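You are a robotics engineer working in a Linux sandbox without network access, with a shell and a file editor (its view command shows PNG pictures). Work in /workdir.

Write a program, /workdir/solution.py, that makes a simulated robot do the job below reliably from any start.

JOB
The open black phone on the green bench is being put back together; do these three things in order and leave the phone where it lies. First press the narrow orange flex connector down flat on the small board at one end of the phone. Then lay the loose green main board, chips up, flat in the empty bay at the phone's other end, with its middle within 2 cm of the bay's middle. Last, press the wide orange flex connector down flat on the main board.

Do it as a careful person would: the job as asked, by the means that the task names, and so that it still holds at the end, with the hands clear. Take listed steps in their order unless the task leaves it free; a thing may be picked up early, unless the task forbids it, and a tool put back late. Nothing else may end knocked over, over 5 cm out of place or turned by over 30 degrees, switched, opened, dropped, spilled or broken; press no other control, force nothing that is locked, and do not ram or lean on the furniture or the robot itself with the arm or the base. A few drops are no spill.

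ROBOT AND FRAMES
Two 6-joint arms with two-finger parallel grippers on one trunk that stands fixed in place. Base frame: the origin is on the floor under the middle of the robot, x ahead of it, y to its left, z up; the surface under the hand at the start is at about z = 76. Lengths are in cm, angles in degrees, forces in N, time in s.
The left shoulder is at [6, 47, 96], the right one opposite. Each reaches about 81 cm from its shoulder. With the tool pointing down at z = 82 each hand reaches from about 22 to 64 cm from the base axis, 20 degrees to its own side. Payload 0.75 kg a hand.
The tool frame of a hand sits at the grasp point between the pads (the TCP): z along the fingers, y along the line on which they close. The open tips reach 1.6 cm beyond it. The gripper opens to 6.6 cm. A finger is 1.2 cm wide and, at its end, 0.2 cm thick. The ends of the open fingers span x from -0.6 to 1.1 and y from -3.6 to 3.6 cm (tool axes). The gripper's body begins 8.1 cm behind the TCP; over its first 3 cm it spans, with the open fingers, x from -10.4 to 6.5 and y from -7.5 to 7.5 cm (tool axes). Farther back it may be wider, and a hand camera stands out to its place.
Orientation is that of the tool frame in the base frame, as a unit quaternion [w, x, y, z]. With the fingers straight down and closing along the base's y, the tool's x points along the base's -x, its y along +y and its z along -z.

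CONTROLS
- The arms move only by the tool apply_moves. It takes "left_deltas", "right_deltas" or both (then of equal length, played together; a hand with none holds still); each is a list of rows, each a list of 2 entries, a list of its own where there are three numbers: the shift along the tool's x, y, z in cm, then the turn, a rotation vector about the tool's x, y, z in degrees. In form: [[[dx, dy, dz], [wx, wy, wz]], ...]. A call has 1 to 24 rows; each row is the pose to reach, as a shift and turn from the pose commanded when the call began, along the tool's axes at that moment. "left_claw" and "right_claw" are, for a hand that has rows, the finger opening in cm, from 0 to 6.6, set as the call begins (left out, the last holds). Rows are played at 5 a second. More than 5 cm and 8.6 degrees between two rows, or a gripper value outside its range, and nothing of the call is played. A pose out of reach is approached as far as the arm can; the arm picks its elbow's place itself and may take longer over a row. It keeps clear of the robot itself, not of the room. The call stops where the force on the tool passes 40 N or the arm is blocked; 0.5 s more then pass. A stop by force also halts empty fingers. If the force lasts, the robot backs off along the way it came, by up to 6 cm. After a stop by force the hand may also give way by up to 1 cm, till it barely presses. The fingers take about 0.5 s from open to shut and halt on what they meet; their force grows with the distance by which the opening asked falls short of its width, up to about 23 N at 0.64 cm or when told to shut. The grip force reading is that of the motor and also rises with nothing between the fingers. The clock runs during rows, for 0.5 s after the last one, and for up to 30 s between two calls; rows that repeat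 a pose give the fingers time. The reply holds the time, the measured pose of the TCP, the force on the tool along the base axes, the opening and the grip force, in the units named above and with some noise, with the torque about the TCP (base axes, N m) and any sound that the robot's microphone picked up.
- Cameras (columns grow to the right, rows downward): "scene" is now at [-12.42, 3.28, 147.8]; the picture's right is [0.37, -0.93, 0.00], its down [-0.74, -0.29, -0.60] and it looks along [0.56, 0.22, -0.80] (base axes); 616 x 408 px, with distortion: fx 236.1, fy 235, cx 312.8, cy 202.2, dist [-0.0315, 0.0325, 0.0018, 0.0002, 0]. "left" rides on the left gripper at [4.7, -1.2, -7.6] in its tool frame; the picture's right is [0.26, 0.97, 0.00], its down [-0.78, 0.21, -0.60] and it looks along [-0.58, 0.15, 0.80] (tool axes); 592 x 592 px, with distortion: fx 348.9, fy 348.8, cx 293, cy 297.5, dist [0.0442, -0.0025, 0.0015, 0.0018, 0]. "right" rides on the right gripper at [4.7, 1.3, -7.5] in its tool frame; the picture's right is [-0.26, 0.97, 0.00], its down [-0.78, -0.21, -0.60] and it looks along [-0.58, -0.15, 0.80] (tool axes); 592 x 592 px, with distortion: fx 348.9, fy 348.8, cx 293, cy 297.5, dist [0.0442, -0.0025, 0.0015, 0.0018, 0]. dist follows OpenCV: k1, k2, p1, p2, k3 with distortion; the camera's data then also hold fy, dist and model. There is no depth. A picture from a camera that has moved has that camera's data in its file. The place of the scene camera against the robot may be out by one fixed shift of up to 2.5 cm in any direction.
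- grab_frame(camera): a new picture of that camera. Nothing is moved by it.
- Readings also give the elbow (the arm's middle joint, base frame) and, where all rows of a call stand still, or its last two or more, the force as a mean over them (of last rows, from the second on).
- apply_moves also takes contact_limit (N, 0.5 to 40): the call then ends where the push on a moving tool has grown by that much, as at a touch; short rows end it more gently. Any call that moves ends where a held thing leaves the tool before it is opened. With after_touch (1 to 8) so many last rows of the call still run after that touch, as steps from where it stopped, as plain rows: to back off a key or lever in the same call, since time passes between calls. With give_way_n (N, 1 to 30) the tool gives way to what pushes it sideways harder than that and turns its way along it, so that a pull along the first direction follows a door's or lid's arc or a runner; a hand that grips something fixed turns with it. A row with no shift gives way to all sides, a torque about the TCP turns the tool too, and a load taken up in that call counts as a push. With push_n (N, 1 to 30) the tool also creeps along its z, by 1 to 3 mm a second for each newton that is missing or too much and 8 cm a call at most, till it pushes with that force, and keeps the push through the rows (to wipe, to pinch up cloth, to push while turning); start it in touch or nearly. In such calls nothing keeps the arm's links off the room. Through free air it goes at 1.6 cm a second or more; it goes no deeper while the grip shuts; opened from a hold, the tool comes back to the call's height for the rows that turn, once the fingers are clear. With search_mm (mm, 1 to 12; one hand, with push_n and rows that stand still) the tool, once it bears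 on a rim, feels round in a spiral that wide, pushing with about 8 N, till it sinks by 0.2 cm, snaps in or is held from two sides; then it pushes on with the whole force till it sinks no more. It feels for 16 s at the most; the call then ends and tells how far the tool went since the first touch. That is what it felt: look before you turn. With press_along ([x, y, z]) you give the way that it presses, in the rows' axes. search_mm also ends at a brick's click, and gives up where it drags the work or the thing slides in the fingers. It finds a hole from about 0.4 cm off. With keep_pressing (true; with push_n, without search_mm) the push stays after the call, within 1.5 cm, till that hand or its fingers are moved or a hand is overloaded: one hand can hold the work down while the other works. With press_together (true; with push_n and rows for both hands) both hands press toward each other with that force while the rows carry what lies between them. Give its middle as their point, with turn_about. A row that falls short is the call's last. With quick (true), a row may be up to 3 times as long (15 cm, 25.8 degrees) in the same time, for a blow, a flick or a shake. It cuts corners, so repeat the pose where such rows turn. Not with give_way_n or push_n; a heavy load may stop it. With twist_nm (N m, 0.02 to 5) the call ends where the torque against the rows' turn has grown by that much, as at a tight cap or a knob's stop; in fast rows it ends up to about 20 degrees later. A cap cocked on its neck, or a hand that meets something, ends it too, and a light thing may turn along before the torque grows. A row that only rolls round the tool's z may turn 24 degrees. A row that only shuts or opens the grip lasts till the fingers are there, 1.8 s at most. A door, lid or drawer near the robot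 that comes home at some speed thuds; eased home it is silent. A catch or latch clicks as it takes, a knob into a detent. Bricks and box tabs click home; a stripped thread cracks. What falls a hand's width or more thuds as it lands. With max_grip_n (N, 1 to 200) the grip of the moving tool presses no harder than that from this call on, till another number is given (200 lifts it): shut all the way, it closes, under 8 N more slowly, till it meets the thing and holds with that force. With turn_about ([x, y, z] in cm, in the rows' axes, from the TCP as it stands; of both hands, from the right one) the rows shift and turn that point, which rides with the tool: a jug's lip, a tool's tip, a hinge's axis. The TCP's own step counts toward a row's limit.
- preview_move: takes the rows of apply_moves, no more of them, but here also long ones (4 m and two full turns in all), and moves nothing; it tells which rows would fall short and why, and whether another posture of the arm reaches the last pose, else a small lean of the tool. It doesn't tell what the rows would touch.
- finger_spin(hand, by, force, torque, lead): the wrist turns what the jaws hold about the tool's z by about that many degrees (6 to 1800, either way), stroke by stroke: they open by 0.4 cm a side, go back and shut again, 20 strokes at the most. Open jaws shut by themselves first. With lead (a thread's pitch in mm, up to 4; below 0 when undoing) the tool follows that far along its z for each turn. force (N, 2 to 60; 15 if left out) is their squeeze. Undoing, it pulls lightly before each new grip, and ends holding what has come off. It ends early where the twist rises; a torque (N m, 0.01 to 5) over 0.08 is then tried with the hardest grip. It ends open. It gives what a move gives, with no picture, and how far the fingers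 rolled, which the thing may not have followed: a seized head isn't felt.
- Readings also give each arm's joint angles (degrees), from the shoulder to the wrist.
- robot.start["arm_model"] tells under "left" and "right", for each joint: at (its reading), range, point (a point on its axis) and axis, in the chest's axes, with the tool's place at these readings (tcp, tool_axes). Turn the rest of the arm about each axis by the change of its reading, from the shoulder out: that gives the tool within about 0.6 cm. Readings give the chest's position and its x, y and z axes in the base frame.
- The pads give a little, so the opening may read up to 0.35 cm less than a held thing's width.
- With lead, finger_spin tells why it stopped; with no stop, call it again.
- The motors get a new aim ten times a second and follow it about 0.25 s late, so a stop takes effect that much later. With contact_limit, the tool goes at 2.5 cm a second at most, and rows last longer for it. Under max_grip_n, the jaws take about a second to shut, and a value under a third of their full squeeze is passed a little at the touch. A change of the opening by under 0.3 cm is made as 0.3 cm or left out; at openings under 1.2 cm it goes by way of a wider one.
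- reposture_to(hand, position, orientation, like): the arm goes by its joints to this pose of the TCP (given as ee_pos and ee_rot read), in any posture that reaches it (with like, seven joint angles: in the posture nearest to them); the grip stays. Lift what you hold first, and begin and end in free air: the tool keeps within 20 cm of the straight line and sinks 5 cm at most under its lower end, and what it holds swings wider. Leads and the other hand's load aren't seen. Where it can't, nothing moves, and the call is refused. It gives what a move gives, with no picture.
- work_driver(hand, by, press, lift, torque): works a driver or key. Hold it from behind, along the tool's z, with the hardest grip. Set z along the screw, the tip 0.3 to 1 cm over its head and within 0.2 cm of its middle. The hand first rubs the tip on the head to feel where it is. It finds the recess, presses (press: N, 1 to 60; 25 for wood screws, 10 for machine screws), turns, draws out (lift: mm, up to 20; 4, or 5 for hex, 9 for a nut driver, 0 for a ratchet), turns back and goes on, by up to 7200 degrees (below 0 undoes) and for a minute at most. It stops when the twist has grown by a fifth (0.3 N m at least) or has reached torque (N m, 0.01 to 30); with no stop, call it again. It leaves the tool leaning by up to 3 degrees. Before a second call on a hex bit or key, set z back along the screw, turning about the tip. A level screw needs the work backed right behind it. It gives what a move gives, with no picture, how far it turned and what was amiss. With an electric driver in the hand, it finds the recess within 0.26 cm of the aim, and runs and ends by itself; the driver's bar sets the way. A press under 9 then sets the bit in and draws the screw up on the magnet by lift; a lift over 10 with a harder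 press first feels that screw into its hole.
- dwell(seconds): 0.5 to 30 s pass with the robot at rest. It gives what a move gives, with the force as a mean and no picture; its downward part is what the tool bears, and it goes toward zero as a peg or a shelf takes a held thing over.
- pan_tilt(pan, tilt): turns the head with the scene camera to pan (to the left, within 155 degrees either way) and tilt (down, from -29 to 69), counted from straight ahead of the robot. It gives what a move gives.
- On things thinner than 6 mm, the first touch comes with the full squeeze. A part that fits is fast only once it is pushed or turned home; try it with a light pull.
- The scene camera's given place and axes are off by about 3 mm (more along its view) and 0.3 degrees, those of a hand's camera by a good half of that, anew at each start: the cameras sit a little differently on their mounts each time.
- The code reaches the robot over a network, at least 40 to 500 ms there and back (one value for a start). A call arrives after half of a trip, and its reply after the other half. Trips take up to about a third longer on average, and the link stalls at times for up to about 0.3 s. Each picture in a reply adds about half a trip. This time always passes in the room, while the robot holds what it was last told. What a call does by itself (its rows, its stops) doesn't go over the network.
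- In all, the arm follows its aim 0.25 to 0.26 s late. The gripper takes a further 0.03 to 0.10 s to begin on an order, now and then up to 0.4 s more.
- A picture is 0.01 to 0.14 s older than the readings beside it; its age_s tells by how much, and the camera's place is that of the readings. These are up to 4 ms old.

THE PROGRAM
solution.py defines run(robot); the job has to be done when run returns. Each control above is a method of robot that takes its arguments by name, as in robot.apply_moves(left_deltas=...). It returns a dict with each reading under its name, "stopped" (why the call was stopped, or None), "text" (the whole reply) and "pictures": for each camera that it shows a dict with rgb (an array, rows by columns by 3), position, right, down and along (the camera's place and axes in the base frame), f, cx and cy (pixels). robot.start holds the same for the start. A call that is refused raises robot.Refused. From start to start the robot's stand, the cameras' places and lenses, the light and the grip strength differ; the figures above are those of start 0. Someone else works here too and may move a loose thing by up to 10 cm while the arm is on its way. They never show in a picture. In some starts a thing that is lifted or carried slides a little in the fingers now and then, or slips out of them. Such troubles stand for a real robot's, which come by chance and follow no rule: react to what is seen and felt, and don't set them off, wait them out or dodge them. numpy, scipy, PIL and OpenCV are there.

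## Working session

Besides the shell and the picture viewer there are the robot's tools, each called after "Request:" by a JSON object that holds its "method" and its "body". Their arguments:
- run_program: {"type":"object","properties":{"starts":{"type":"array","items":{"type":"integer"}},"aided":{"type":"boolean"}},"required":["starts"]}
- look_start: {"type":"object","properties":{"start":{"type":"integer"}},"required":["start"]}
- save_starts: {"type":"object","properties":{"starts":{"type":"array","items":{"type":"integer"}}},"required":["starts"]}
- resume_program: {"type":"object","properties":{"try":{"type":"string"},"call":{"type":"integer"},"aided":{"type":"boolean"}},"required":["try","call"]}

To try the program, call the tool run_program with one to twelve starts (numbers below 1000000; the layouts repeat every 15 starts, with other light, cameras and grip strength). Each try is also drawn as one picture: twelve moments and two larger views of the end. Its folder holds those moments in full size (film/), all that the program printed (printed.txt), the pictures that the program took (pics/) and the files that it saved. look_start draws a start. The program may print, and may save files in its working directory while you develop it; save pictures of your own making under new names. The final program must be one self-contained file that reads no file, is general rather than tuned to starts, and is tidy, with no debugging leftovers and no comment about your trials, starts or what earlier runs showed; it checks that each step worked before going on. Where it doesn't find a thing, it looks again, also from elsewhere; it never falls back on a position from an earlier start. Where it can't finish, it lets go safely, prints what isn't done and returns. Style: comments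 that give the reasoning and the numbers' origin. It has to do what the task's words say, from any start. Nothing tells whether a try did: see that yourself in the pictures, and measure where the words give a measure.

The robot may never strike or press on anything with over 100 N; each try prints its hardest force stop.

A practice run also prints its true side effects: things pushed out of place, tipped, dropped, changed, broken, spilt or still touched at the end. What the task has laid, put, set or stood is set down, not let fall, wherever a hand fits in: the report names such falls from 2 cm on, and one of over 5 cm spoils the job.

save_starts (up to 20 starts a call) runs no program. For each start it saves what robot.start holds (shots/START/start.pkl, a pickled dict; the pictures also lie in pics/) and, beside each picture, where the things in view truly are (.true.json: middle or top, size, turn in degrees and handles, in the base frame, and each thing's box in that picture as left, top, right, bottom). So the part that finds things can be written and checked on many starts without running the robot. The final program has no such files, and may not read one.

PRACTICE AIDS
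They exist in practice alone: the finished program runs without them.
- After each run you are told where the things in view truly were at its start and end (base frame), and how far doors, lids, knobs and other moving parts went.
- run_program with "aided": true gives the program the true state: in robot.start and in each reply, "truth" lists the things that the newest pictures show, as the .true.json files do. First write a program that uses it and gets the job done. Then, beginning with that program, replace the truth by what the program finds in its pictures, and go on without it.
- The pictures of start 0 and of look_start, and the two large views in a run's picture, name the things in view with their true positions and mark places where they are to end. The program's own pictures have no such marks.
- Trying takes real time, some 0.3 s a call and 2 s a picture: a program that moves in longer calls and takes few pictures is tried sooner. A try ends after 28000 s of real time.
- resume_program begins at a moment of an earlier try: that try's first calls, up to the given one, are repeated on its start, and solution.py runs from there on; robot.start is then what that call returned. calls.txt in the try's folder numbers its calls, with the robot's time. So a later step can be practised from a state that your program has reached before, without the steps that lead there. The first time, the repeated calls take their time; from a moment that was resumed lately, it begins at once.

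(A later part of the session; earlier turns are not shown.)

```bash
cd /workdir && cat dev/p3_arm.py
```

```text
# ---------------------------------------------------------------- arm and hand

TIP = frame((0.31, 0, 1.6), np.diag([-1.0, 1.0, -1.0]))
OPEN = 6.6

FINGER_EDGES = [((-0.47, 0, 0.08), (0.47, 0, 0.08), (0, 1, 0)),
                ((0.47, 0, 0.08), (1.39, 0.25, 2.68), (0, 1, 0)),
                ((-0.47, 0.35, 0.08), (-1.01, 1.42, 2.68), (1, 0, 0))]
FINGER = np.array([[(-0.6, -0.1, 0), (0.6, -0.1, 0), (0.6, 0.45, 0), (-0.6, 0.45, 0)],
                   [(-1.2, -0.1, 2.7), (1.6, -0.1, 2.7), (1.6, 1.6, 2.7), (-1.2, 1.6, 2.7)]])
KNUCKLE = np.array([[(-1.6, 1.0, 5.0), (0, 1.0, 5.0), (0, 2.8, 5.0), (-1.6, 2.8, 5.0)],
                    [(-1.8, 1.0, 5.6), (0, 1.0, 5.6), (0, 2.8, 5.6), (-1.8, 2.8, 5.6)]])
SAG = np.array([0.0, -0.7, 0.3, 0.0, 0.0, 0.0])
PLAY = np.array([0.15, 1.2, 0.4, 0.2, 0.22, 0.2])
SLIP = np.array([0.08, 0.15, 0.2, 0.2, 0.25, 0.25])
MOBILITY = np.array([0.2, 0.4, 0.5, 0.15, 0.25, 0.4])
REACH = 57.0
WRIST = 21.6
BENCH = 76.0
SAFE = BENCH + 10


class Trouble(Exception):
    """A step went wrong in a way that a fresh attempt may mend."""


class Chain:
    """An arm's joints, from the robot's own arm model."""

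    def __init__(self, start, side):
        model = start["arm_model"][side]
        chest = frame(start["chest position"], np.array(start["chest axes"]).T)
        self.moving = [i for i, (low, high) in enumerate(model["range"]) if high > low]
        self.low, self.high = np.array(model["range"])[self.moving].T
        self.zero = np.array(model["at"])[self.moving]
        self.points = carry(chest, model["point"])[self.moving]
        self.axes = np.array(model["axis"])[self.moving] @ chest[:3, :3].T
        self.tip = chest @ frame(model["tcp"], np.array(model["tool_axes"]).T) @ TIP

    def forward(self, angles):
        """The tip's pose, and how it shifts (cm) and turns (degrees) for a degree of each joint."""
        pose, axes, points = np.eye(4), [], []
        for axis, point, angle in zip(self.axes, self.points, angles - self.zero):
            axes.append(pose[:3, :3] @ axis)
            points.append(carry(pose, point))
            pose = pose @ frame(point, axis * angle) @ frame(-point)
        pose = pose @ self.tip
        return pose, np.vstack([np.radians(np.cross(axes, pose[:3, 3] - points).T), np.transpose(axes)])

    def solve(self, goal, angles):
        """The joint angles for this pose of the tip, found from these angles on."""
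        angles = np.array(angles, float)
        for _ in range(40):
            pose, jacobian = self.forward(angles)
            miss = error_to(goal, pose)
            if np.abs(miss).max() < 2e-3:
                return (angles + 180) % 360 - 180
            step = np.linalg.solve(jacobian.T @ jacobian + 1e-5 * np.eye(6), jacobian.T @ miss)
            angles += step / max(1, np.abs(step).max() / 15)
        raise Trouble("a pose is out of reach")


class Hand:
    def __init__(self, robot, side):
        self.robot, self.side = robot, side
        self.chain = Chain(robot.start, side)
        self.skew = np.eye(4)
        self.read(robot.start)
        self.sent = self.reading
        self.sag, self.play, self.learning = SAG, PLAY, 0.5
        self.mount, self.mount_share = None, -1
        self.calibrate(View(robot.start["pictures"][side]))

    @property
    def tip(self):
        return self.reading @ self.skew

    def read(self, reply):
        w, x, y, z = reply[self.side + "_ee_rot"]
        self.reading = frame(reply[self.side + "_ee_pos"], Rotation.from_quat([x, y, z, w]).as_matrix()) @ TIP
        self.angles = self.chain.solve(self.reading, np.array(reply[self.side + "_joint angles"])[self.chain.moving])
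        self.opening = reply[self.side + "_grip_width"]

    def angles_for(self, goal, near):
        return self.chain.solve(goal @ inverse(self.skew), near)

    def distance(self, point):
        return np.linalg.norm(point[:2] - self.chain.points[0, :2])

    def within_reach(self, pose):
        shoulder, pose = self.chain.points[0, :2], pose.copy()
        pose[:2, 3] = shoulder + (pose[:2, 3] - shoulder) * min(1, REACH / self.distance(pose[:3, 3]))
        return pose

    def leaning(self, pose):
        """The pose with the hand leant toward the shoulder as far as the wrist's reach asks for."""
        x, y = (pose[:2, 3] - self.chain.points[0, :2]) / self.distance(pose[:3, 3])
        lean = np.degrees(np.clip((self.distance(pose[:3, 3]) - REACH) / WRIST, 0, 0.6))
        return frame(pose[:3, 3], (lean * y, -lean * x, 0)) @ frame(turn=pose[:3, :3])

    def turn_to_spare(self, goal):
        """The turn about the vertical that keeps the wrist's last joint clear of its stops at goal."""
        angles = self.angles_for(goal, self.angles)
        return frame(turn=(np.clip(angles[5], -168, 168) - angles[5]) * self.chain.forward(angles)[1][5, 5] * UP)

    def send(self, rows, opening=None):
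        """Play rows of joint angles."""
        if np.any((rows < self.chain.low) | (rows > self.chain.high)):
            raise Trouble(f"a joint of the {self.side} arm would reach its stop")
        poses = [self.sent]
        for row in rows:
            poses += stages(poses[-1], self.chain.forward(row)[0], 4.5, 8)
        for first in range(1, len(poses), 24):
            part = poses[first:first + 24]
            steps = [TIP @ inverse(self.sent) @ pose @ inverse(TIP) for pose in part]
            order = {self.side + "_deltas": [[step[:3, 3].tolist(), turn_of(step).tolist()] for step in steps]}
            if opening is not None:
                order[self.side + "_claw"] = float(opening)
            reply = self.robot.apply_moves(**order)
            self.read(reply)
            if reply["stopped"]:
                self.sent, self.learning = self.reading, 0.9
                raise Trouble(f"the {self.side} arm was stopped: {reply['stopped']}")
            self.sent = part[-1]
        return reply

    def follow(self, path, opening, learn):
        rows, way, mark, run = [], np.zeros(6), path[0], np.zeros(6)
        slides = np.ptp(path, axis=0) > SLIP
        for before, after in zip(path, path[1:]):
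            moves = slides & (np.abs(after - mark) > 0.05)
            new_way = np.where(moves, np.sign(after - mark), way)
            run = np.where(new_way == way, run, 0) + moves * (after - mark)
            if np.any(np.abs(new_way - way) * self.play > 0.4):
                rows.append(before + self.sag + new_way * self.play)
            way, mark = new_way, np.where(moves, after, mark)
            rows.append(after + self.sag + way * self.play)
        self.send(rows + [rows[-1]] * 2 + [path[-1] + self.sag], opening)
        if learn:
            short = np.clip(path[-1] - self.angles, -3 * self.learning, 3 * self.learning) * (np.abs(run) > 0.3)
            self.sag = self.sag + self.learning * short
            self.play = np.clip(self.play + 0.12 * way * short, 0.6 * PLAY, 2 * PLAY)
            self.learning = max(0.25, 0.8 * self.learning)

    def line(self, goals, step):
        path = [self.angles]
        for start, end in zip([self.tip, *goals], goals):
            for pose in stages(start, end, step, 6):
                path.append(self.angles_for(pose, path[-1]))
        if np.abs(np.diff(path, axis=0)).max() > 90:
            raise Trouble(f"the {self.side} wrist has no room for that turn")
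        return path

    def move(self, *goals, step=2.5, opening=None, learn=True):
        self.follow(self.line(goals, step), opening, learn)

    def travel(self, goal, opening=None, learn=True):
        """A long move: up to the goal's height first, then by the joints, so the wrist turns the way it has room."""
        path = self.line([raised(self.tip, max(0, min(goal[2, 3], SAFE) - self.tip[2, 3]))], 1.5)
        last = self.angles_for(goal, path[-1])
        count = int(np.max(np.abs(last - path[-1]) / (3, 3, 4, 7, 7, 7))) + 1
        self.follow(path + list(np.linspace(path[-1], last, count + 1)[1:]), opening, learn)

    def grip(self, opening):
        self.send([self.chain.solve(self.sent, self.angles)] * 4, opening)

    def creep(self, goal, tolerance):
        waited, last = np.zeros(6), np.zeros(6)
        for _ in range(20):
            miss = error_to(goal, self.tip)
            if np.all(np.abs(miss) < tolerance):
                break
            system = np.vstack([self.chain.forward(self.angles)[1] / tolerance[:, None], np.diag(1 / MOBILITY)])
            wanted = np.linalg.lstsq(system, np.append(miss / tolerance, np.zeros(6)), rcond=None)[0]
            waited, last = np.where(wanted * last > 0, waited + 1, 0), wanted
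            limit = self.play * (0.8 + 0.04 * waited) + 0.5 * np.abs(wanted)
            self.send([self.angles + self.sag + np.clip(10 * wanted, -limit, limit)])
        self.send([self.angles + self.sag])

    def press(self, force):
        """Press straight down, harder and harder up to this force (N); True if something snapped in."""
        lever = self.chain.forward(self.angles)[1][2]
        rest = self.angles + self.sag
        slack, down = -np.sign(lever) * self.play * (np.abs(lever) > 0.2), -lever / (lever @ lever)
        for depths in np.arange(0.1, 4.55, 0.1).reshape(-1, 3):
            reply = self.send([rest + min(1, depth / 0.3) * slack + depth * down for depth in depths])
            if "snap" in str(reply.get("heard")):
                return True
            if reply[self.side + "_contact_force"][2] > force:
                break
        return False

    def view(self, picture=None):
        view = View(picture or self.robot.grab_frame(camera=self.side)["pictures"][self.side])
        if self.mount_share < 0.95 and self.opening > OPEN - 0.1:
            self.calibrate(view)
        view.pose = self.tip @ self.mount
        for sign in (-1, 1):
            for part in (FINGER, KNUCKLE):
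                end, shaft = view.project(carry(self.tip, (part + (0, self.opening / 2, 0)) * (1, sign, 1)))
                view = view.without(np.array([end, end + 8 * (shaft - end)]))
        return view

    def level(self, flat):
        """Take a thing that lies flat as a spirit level; returns its pose in the corrected frame."""
        eye = (self.tip @ self.mount)[:3, 3]
        righting = frame(eye, np.degrees(np.cross(flat[:3, 2], UP))) @ frame(-eye)
        self.skew = inverse(self.reading) @ righting @ self.tip
        return righting @ flat

    def calibrate(self, view):
        view = copy.copy(view)
        view.pose = inverse(self.reading) @ view.pose
        shares = (np.arange(14)[:, None] + 1) / 15
        points, tangents, sides = [], [], []
        for mirror in (np.array([1, -1, 1]), np.array([1, 1, 1])):
            for start, end, inward in map(np.array, FINGER_EDGES):
                points.extend((start + shares * (end - start) + (0, self.opening / 2, 0)) * mirror)
                tangents.extend([(end - start) * mirror] * len(shares))
                sides.extend([inward * mirror] * len(shares))
        points, tangents, sides = map(np.array, (points, tangents, sides))
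        darker = np.full(points.shape, -3 ** -0.5)
        rgb, view.rgb = view.rgb, np.minimum(view.rgb.max(axis=2, keepdims=True), 90).repeat(3, axis=2)
        rough, _, _ = fit_edges(view, lambda shift: points + shift, tangents, sides, darker, [0.3] * 3,
                                (20, 16, 12, 12, 8, 8))
        view.rgb = rgb
        fine, _, fitting = fit_edges(view, lambda shift: points + rough + shift, tangents, sides, darker, [0.3] * 3,
                                     (5, 4, 3, 2, 2))
        if fitting.mean() > self.mount_share:
            self.mount, self.mount_share = frame(-rough - fine) @ view.pose, fitting.mean()
```

```bash
cd /workdir && cat dev/p4_job.py
```

```text
# ---------------------------------------------------------------- the job

BACKWARD = frame(turn=(0, 0, 180))
GRIP = frame((-2.5, 0, 0)) @ BACKWARD
CORNERS = np.array([(x, y, 0) for x in (-3.45, 3.45) for y in (-2.25, 2.25)])
BOARD_BOX = np.vstack([1.04 * CORNERS, 1.04 * CORNERS + 0.3 * UP])
BAY = frame((-0.1, 5.55, 0.29))
SPOTS = [(38, 0), (38, 13), (48, 0), (48, 13), (29, 0), (29, 13), (38, -12), (38, 26), (48, 26), (29, 26)]
SQUEEZE = 3.6
ATTEMPTS = 10


class Thing:
    def __init__(self, name, look, level, flat):
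        self.name, self.look, self.level, self.flat, self.pose = name, look, level, flat, None


class Job:
    def __init__(self, robot):
        self.hands = [Hand(robot, "left"), Hand(robot, "right")]
        self.phone, self.board = Thing("phone", PHONE, BENCH, True), Thing("main board", BOARD, BENCH + 0.7, False)
        self.hand = None
        self.held = None
        self.board_rest = None
        self.snapped = False
        for hand in self.hands:
            view = hand.view(robot.start["pictures"][hand.side])
            for thing in (self.phone, self.board):
                if thing.pose is None:
                    thing.pose = find(view, thing.look, thing.level, view.pose[:2, 3] + (8, 0), 20)

    # -- seeing

    def uncovered(self, view, thing):
        if thing is self.board or self.board.pose is None:
            return view
        return view.without(view.project(carry(self.board.pose, BOARD_BOX)))

    def look(self, *things):
        view = self.hand.view()
        if self.held is not None:
            self.board.pose = self.hand.tip @ self.held
        for thing in things:
            guess, tilt = (upright(thing.pose), 0.5) if thing.flat else (thing.pose, 4)
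            pose = track(self.uncovered(view, thing), thing.look, guess, tilt)
            if pose is None:
                raise Trouble(f"the {thing.name} isn't where it was")
            thing.pose = pose
        if self.held is not None:
            self.held = inverse(self.hand.tip) @ self.board.pose
            self.check_hold()
        return view

    def seek(self, thing):
        hand = self.hand
        last = np.array(SPOTS[0]) if thing.pose is None else thing.pose[:2, 3]
        mirror = (1, 1 if hand.side == "left" else -1)
        spots = sorted(np.array(SPOTS) * mirror, key=lambda spot: np.linalg.norm(spot - last))
        for spot, height in [(last, 9)] + [(spot, 17) for spot in [last] + spots]:
            hand.travel(hand.within_reach(frame((spot[0] - 1, spot[1], BENCH + height)) @ BACKWARD), OPEN)
            pose = find(self.uncovered(hand.view(), thing), thing.look, thing.level, spot, height + 2,
                        tilt=3 if thing.flat else 8)
            if pose is not None:
                thing.pose = hand.level(pose) if thing.flat else pose
                if height == 9:
                    return
                last = thing.pose[:2, 3]
                hand.travel(hand.within_reach(frame((last[0] - 1, last[1], BENCH + 9)) @ BACKWARD), OPEN)
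                self.look(thing)
                return
        thing.pose = None
        raise Trouble(f"the {thing.name} is nowhere to be seen")

    def place_of(self, thing, point=(0, 0, 0)):
        if thing.pose is None:
            self.use(self.hands[self.hand is self.hands[0]])
            self.seek(thing)
        return carry(thing.pose, point)

    # -- moving

    def park(self, hand):
        hand.travel(frame((32, 27 if hand.side == "left" else -27, BENCH + 20)) @ BACKWARD, OPEN, learn=False)

    def use(self, hand):
        if hand is not self.hand:
            self.park(self.hands[hand is self.hands[0]])
            self.hand = hand

    def use_nearest(self, *points):
        self.use(min(self.hands, key=lambda hand: max(map(hand.distance, points))))

    def on_phone(self, point):
        return self.hand.leaning(upright(self.phone.pose) @ frame(point) @ BACKWARD)

    def align(self, things, goal, tolerance, step=2.5, opening=None):
        """Move and look in turn until the tip is at goal(), which follows what is seen."""
        tolerance = np.append(np.broadcast_to(tolerance, 3), np.array([2, 2, 1]) + 2 * np.min(tolerance))
        moves = 0
        for attempt in range(8):
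            miss = np.abs(error_to(goal(), self.hand.tip))
            if attempt and np.all(miss < tolerance):
                return
            if np.any(miss > np.maximum(tolerance, 0.3)) or not attempt and opening is not None:
                moves += 1
                if moves > 3:
                    break
                self.hand.move(goal(), step=step, opening=opening)
            else:
                self.hand.creep(goal(), 0.6 * tolerance)
            self.look(*things)
        raise Trouble(f"the {self.hand.side} hand doesn't get to its place")

    def back_off(self, height=3):
        self.hand.move(raised(self.hand.tip, height), step=0.5)

    def let_go(self):
        if self.hand is None:
            return
        if self.held is not None and self.holds_board():
            self.back_off(1)
            goal = self.board_rest @ inverse(self.held)
            self.hand.travel(raised(goal, 1.2))
            self.hand.move(raised(goal, 0.1 + self.jut()), step=0.3, learn=False)
            self.board.pose = self.board_rest
        if self.held is not None and self.hand.opening > SQUEEZE + 0.2:
            self.hand.grip(min(OPEN, self.hand.opening + 0.6))
        self.held = None
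        if self.hand.tip[2, 3] < BENCH + 3:
            self.back_off()

    # -- the flex connectors

    def flex_angle(self, flex):
        x, y, _ = carry(flex.hinge, (0, 0.5, 0))
        for shift in (2, 0):
            self.hand.move(self.on_phone((x + shift, y, 4)), opening=OPEN)
            angle = flex.angle(self.look(self.phone), self.phone.pose)
            if angle is not None:
                return angle
        raise Trouble(f"the {flex.name} can't be made out")

    def press_flex(self, flex):
        def over(length, height):
            return self.on_phone(carry(flex.hinge, (0, length, height)))

        aim = 0.62 * flex.length
        self.align([self.phone], lambda: over(-1.2, 2.2), 0.4, opening=0)
        self.align([self.phone], lambda: over(-1.2, 0.75), (0.3, 0.35, 0.2), step=0.5)
        self.align([self.phone], lambda: over(aim, 0.75), (0.2, 0.15, 0.3), step=0.4)
        self.hand.move(over(aim, -0.05), step=0.2, learn=False)
        self.hand.press(8)
        self.look(self.phone)
        x, y, z = (inverse(self.phone.pose @ flex.hinge) @ self.hand.tip)[:3, 3]
        self.back_off()
        if abs(x) > flex.width / 2 + 0.2 or not 0.25 < y < flex.length + 0.15 or z > 0.2:
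            raise Trouble(f"the fingers didn't take the {flex.name} all the way down")
        angle = self.flex_angle(flex)
        if angle > 8:
            raise Trouble(f"the {flex.name} still stands at {angle:.0f} degrees")

    # -- the main board

    def holds_board(self):
        return abs(self.hand.opening - 4.45) < 0.35

    def jut(self):
        return max(0, -inverse(self.held)[2, 3])

    def check_hold(self):
        x, y, z = (inverse(self.held @ GRIP))[:3, 3]
        if not self.holds_board():
            raise Trouble("the main board isn't between the fingers")
        if abs(x) > 0.9 or not -0.3 < z < 0.35 or tilt_of(self.held) > 12:
            raise Trouble("the main board sits badly in the fingers")

    def pick_board(self):
        hand = self.hand
        grip = GRIP @ hand.turn_to_spare(self.board.pose @ GRIP)

        def over(height):
            return raised(self.board.pose, height) @ grip

        hand.travel(over(3.5), 5.5)
        self.look(self.board)
        self.align([self.board], lambda: over(0.8), (0.3, 0.2, 0.25), step=0.7)
        for attempt in range(3):
            if attempt:
                hand.creep(over(-0.05), np.array([0.25, 0.25, 0.07, 2, 2, 2]))
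            else:
                hand.move(over(-0.12), step=0.25, learn=False)
            self.look(self.board)
            _, y, z = (inverse(over(0)) @ hand.tip)[:3, 3]
            if abs(y) > 0.5 or z < 0.06:
                break
        if abs(y) > 0.5 or z > 0.22:
            raise Trouble("the fingers didn't get down beside the main board")
        if self.board_rest is None:
            self.board_rest = self.board.pose
        self.held, self.snapped = inverse(grip), False
        hand.grip(SQUEEZE)
        self.look(self.board)
        self.back_off(0.8)
        self.look(self.board)

    def wedged(self):
        corners = carry(inverse(self.phone.pose) @ self.board.pose, CORNERS)
        x, y, _ = corners[np.argsort(corners[:, 2])[:2]].mean(axis=0)
        return tilt_of(self.board.pose) > 12 and abs(x) < 4 and 8 < y < 12

    def draw_out(self):
        away = np.sign(self.board.pose[:3, 1] @ self.phone.pose[:3, 1])

        def at(beyond, height):
            x, y, _ = carry(self.board.pose, (0, 2.25 * away, 0.3))
            edge = frame((x, y, self.phone.pose[2, 3]), (0, 0, yaw_of(self.board.pose)))
            return edge @ frame((0, beyond * away, height)) @ BACKWARD

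        if self.board.pose[2, 1] * away > 0:
            way = [(-0.6, 2.6), (-0.6, 1.0), (1.4, 1.0)]
        else:
            way = [(-0.8, 0.95), (0.8, 0.55), (0.8, 0.1), (-1.5, 0.1)]
        self.align([self.board], lambda: at(way[0][0], 3), 0.4, opening=0)
        self.align([self.board], lambda: at(*way[0]), 0.2, step=0.5)
        self.hand.move(*[at(*point) for point in way[1:]], step=0.2, learn=False)
        self.back_off()

    def slide_in(self):
        def board_at(y, z, slope=8):
            slanted = frame((BAY[0, 3], y, z), (slope, 0, 0)) @ frame((0, 2.25, 0))
            return upright(self.phone.pose) @ slanted @ inverse(self.held)

        things = [self.board, self.phone]
        self.hand.travel(board_at(5.2, 1.9))
        self.look(*things)
        self.align(things, lambda: board_at(4.8, 1.25), (0.15, 0.3, 0.2), step=0.4)
        self.align(things, lambda: board_at(4.7, 0.64), (0.15, 0.3, 0.12), step=0.3)
        self.align(things, lambda: board_at(3.75, 0.64), (0.15, 0.25, 0.25), step=0.3)
        self.align(things, lambda: board_at(3.5, 0.85 + self.jut(), 4), (0.15, 0.2, 0.17), step=0.3)
        self.align(things, lambda: board_at(3.32, 0.85 + self.jut(), 4), (0.14, 0.1, 0.15), step=0.3)
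        self.held = None
        self.hand.grip(self.hand.opening + 0.4)
        self.look(*things)
        self.back_off()

    def lie(self):
        """The board's corners in the bay's frame."""
        return carry(inverse(self.phone.pose @ BAY) @ self.board.pose, CORNERS)

    def at_bay(self):
        shifts = self.lie() - CORNERS
        return np.abs(shifts[:, :2]).max() < (2.8 if shifts[:, 2].min() < 0.3 else 1.2)

    def nudge(self):
        corners = self.lie()
        overhang = (corners - CORNERS) * np.sign(CORNERS)
        corner, axis = np.unravel_index(overhang[:, :2].argmax(), (4, 2))
        outward = np.eye(3)[axis] * np.sign(CORNERS[corner])
        spot = CORNERS[corner] * np.where(outward, 1, 0.7 if outward[1] < 0 else 0.4)
        edge = carry(inverse(self.phone.pose) @ self.board.pose, spot)
        start = edge + outward * ((0.47, 0.35)[axis] + 0.35)
        end = start - outward * (0.7 + overhang[corner, axis])
        end[2] = 0.67 if outward[1] < 0 else 1.04
        start[2] = max(end[2], edge[2] - 0.1)
        self.align([self.phone], lambda: self.on_phone(start + 1.5 * UP), 0.4, opening=0)
        self.align([self.phone], lambda: self.on_phone(start), (0.2, 0.2, 0.06), step=0.4)
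        self.hand.move(self.on_phone(end), step=0.15, learn=False)
        self.look(self.phone)
        self.back_off()

    def in_bay(self):
        self.hand.move(self.on_phone((-2, 4.5, 4)), opening=OPEN)
        self.look(self.board, self.phone)
        shifts = self.lie() - CORNERS
        return np.abs(shifts[:, :2]).max() < 0.25 and shifts[:, 2].max() < 0.32

    def is_home(self):
        return self.in_bay() and self.lie()[:, 2].mean() < (0.1 if self.snapped else 0.055)

    def push_home(self):
        def over(height):
            return self.on_phone(carry(BAY, (0, 0, height)))

        self.align([self.phone], lambda: over(1.8), 0.4, opening=0)
        self.align([self.phone], lambda: over(0.8), (0.2, 0.15, 0.25), step=0.4)
        self.hand.move(over(0.3), step=0.2, learn=False)
        self.snapped = self.hand.press(26)
        self.back_off()

    def seat_board(self):
        nudges = 0
        while not self.in_bay():
            if nudges == 4 or not self.at_bay():
                raise Trouble("the main board doesn't lie flat in its bay")
            self.nudge()
            nudges += 1
        if not self.snapped:
            self.push_home()
        if not self.is_home():
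            self.snapped = False
            raise Trouble("the main board hasn't gone home in its bay")

    # -- the three steps

    def narrow_step(self):
        self.use_nearest(self.place_of(self.phone, NARROW.hinge[:3, 3]))
        self.seek(self.phone)
        self.press_flex(NARROW)

    def board_step(self):
        self.use_nearest(self.place_of(self.phone, BAY[:3, 3]), self.place_of(self.board))
        self.seek(self.phone)
        self.seek(self.board)
        if self.wedged():
            self.draw_out()
            self.seek(self.board)
        if not self.at_bay():
            self.pick_board()
            self.slide_in()
        self.seat_board()

    def wide_step(self):
        self.press_flex(WIDE)
        if not self.is_home():
            raise Trouble("the main board no longer lies flat in its bay")

    def finish(self):
        self.let_go()
        self.park(self.hand)


def run(robot):
    job = Job(robot)
    steps = [("press the narrow flex connector down", job.narrow_step),
             ("lay the main board in its bay", job.board_step),
             ("press the wide flex connector down", job.wide_step)]
    done, failures = 0, [0] * len(steps)
    while done < len(steps) and max(failures) < ATTEMPTS:
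        name, step = steps[done]
        try:
            job.let_go()
            step()
            done += 1
        except (Trouble, robot.Refused) as trouble:
            failures[done] += 1
            print(f"Attempt {failures[done]} to {name} failed: {trouble}.")
            done = min(done, 1)  # the wide flex is only pressed on a board that was just seen to be seated
    for _ in range(ATTEMPTS):
        try:
            job.finish()
            break
        except (Trouble, robot.Refused) as trouble:
            print(f"Clearing the hand was held up: {trouble}.")
    left = [name for name, _ in steps[done:]]
    print(f"Not done: {'; '.join(left)}." if left else "All three steps are done.")
```

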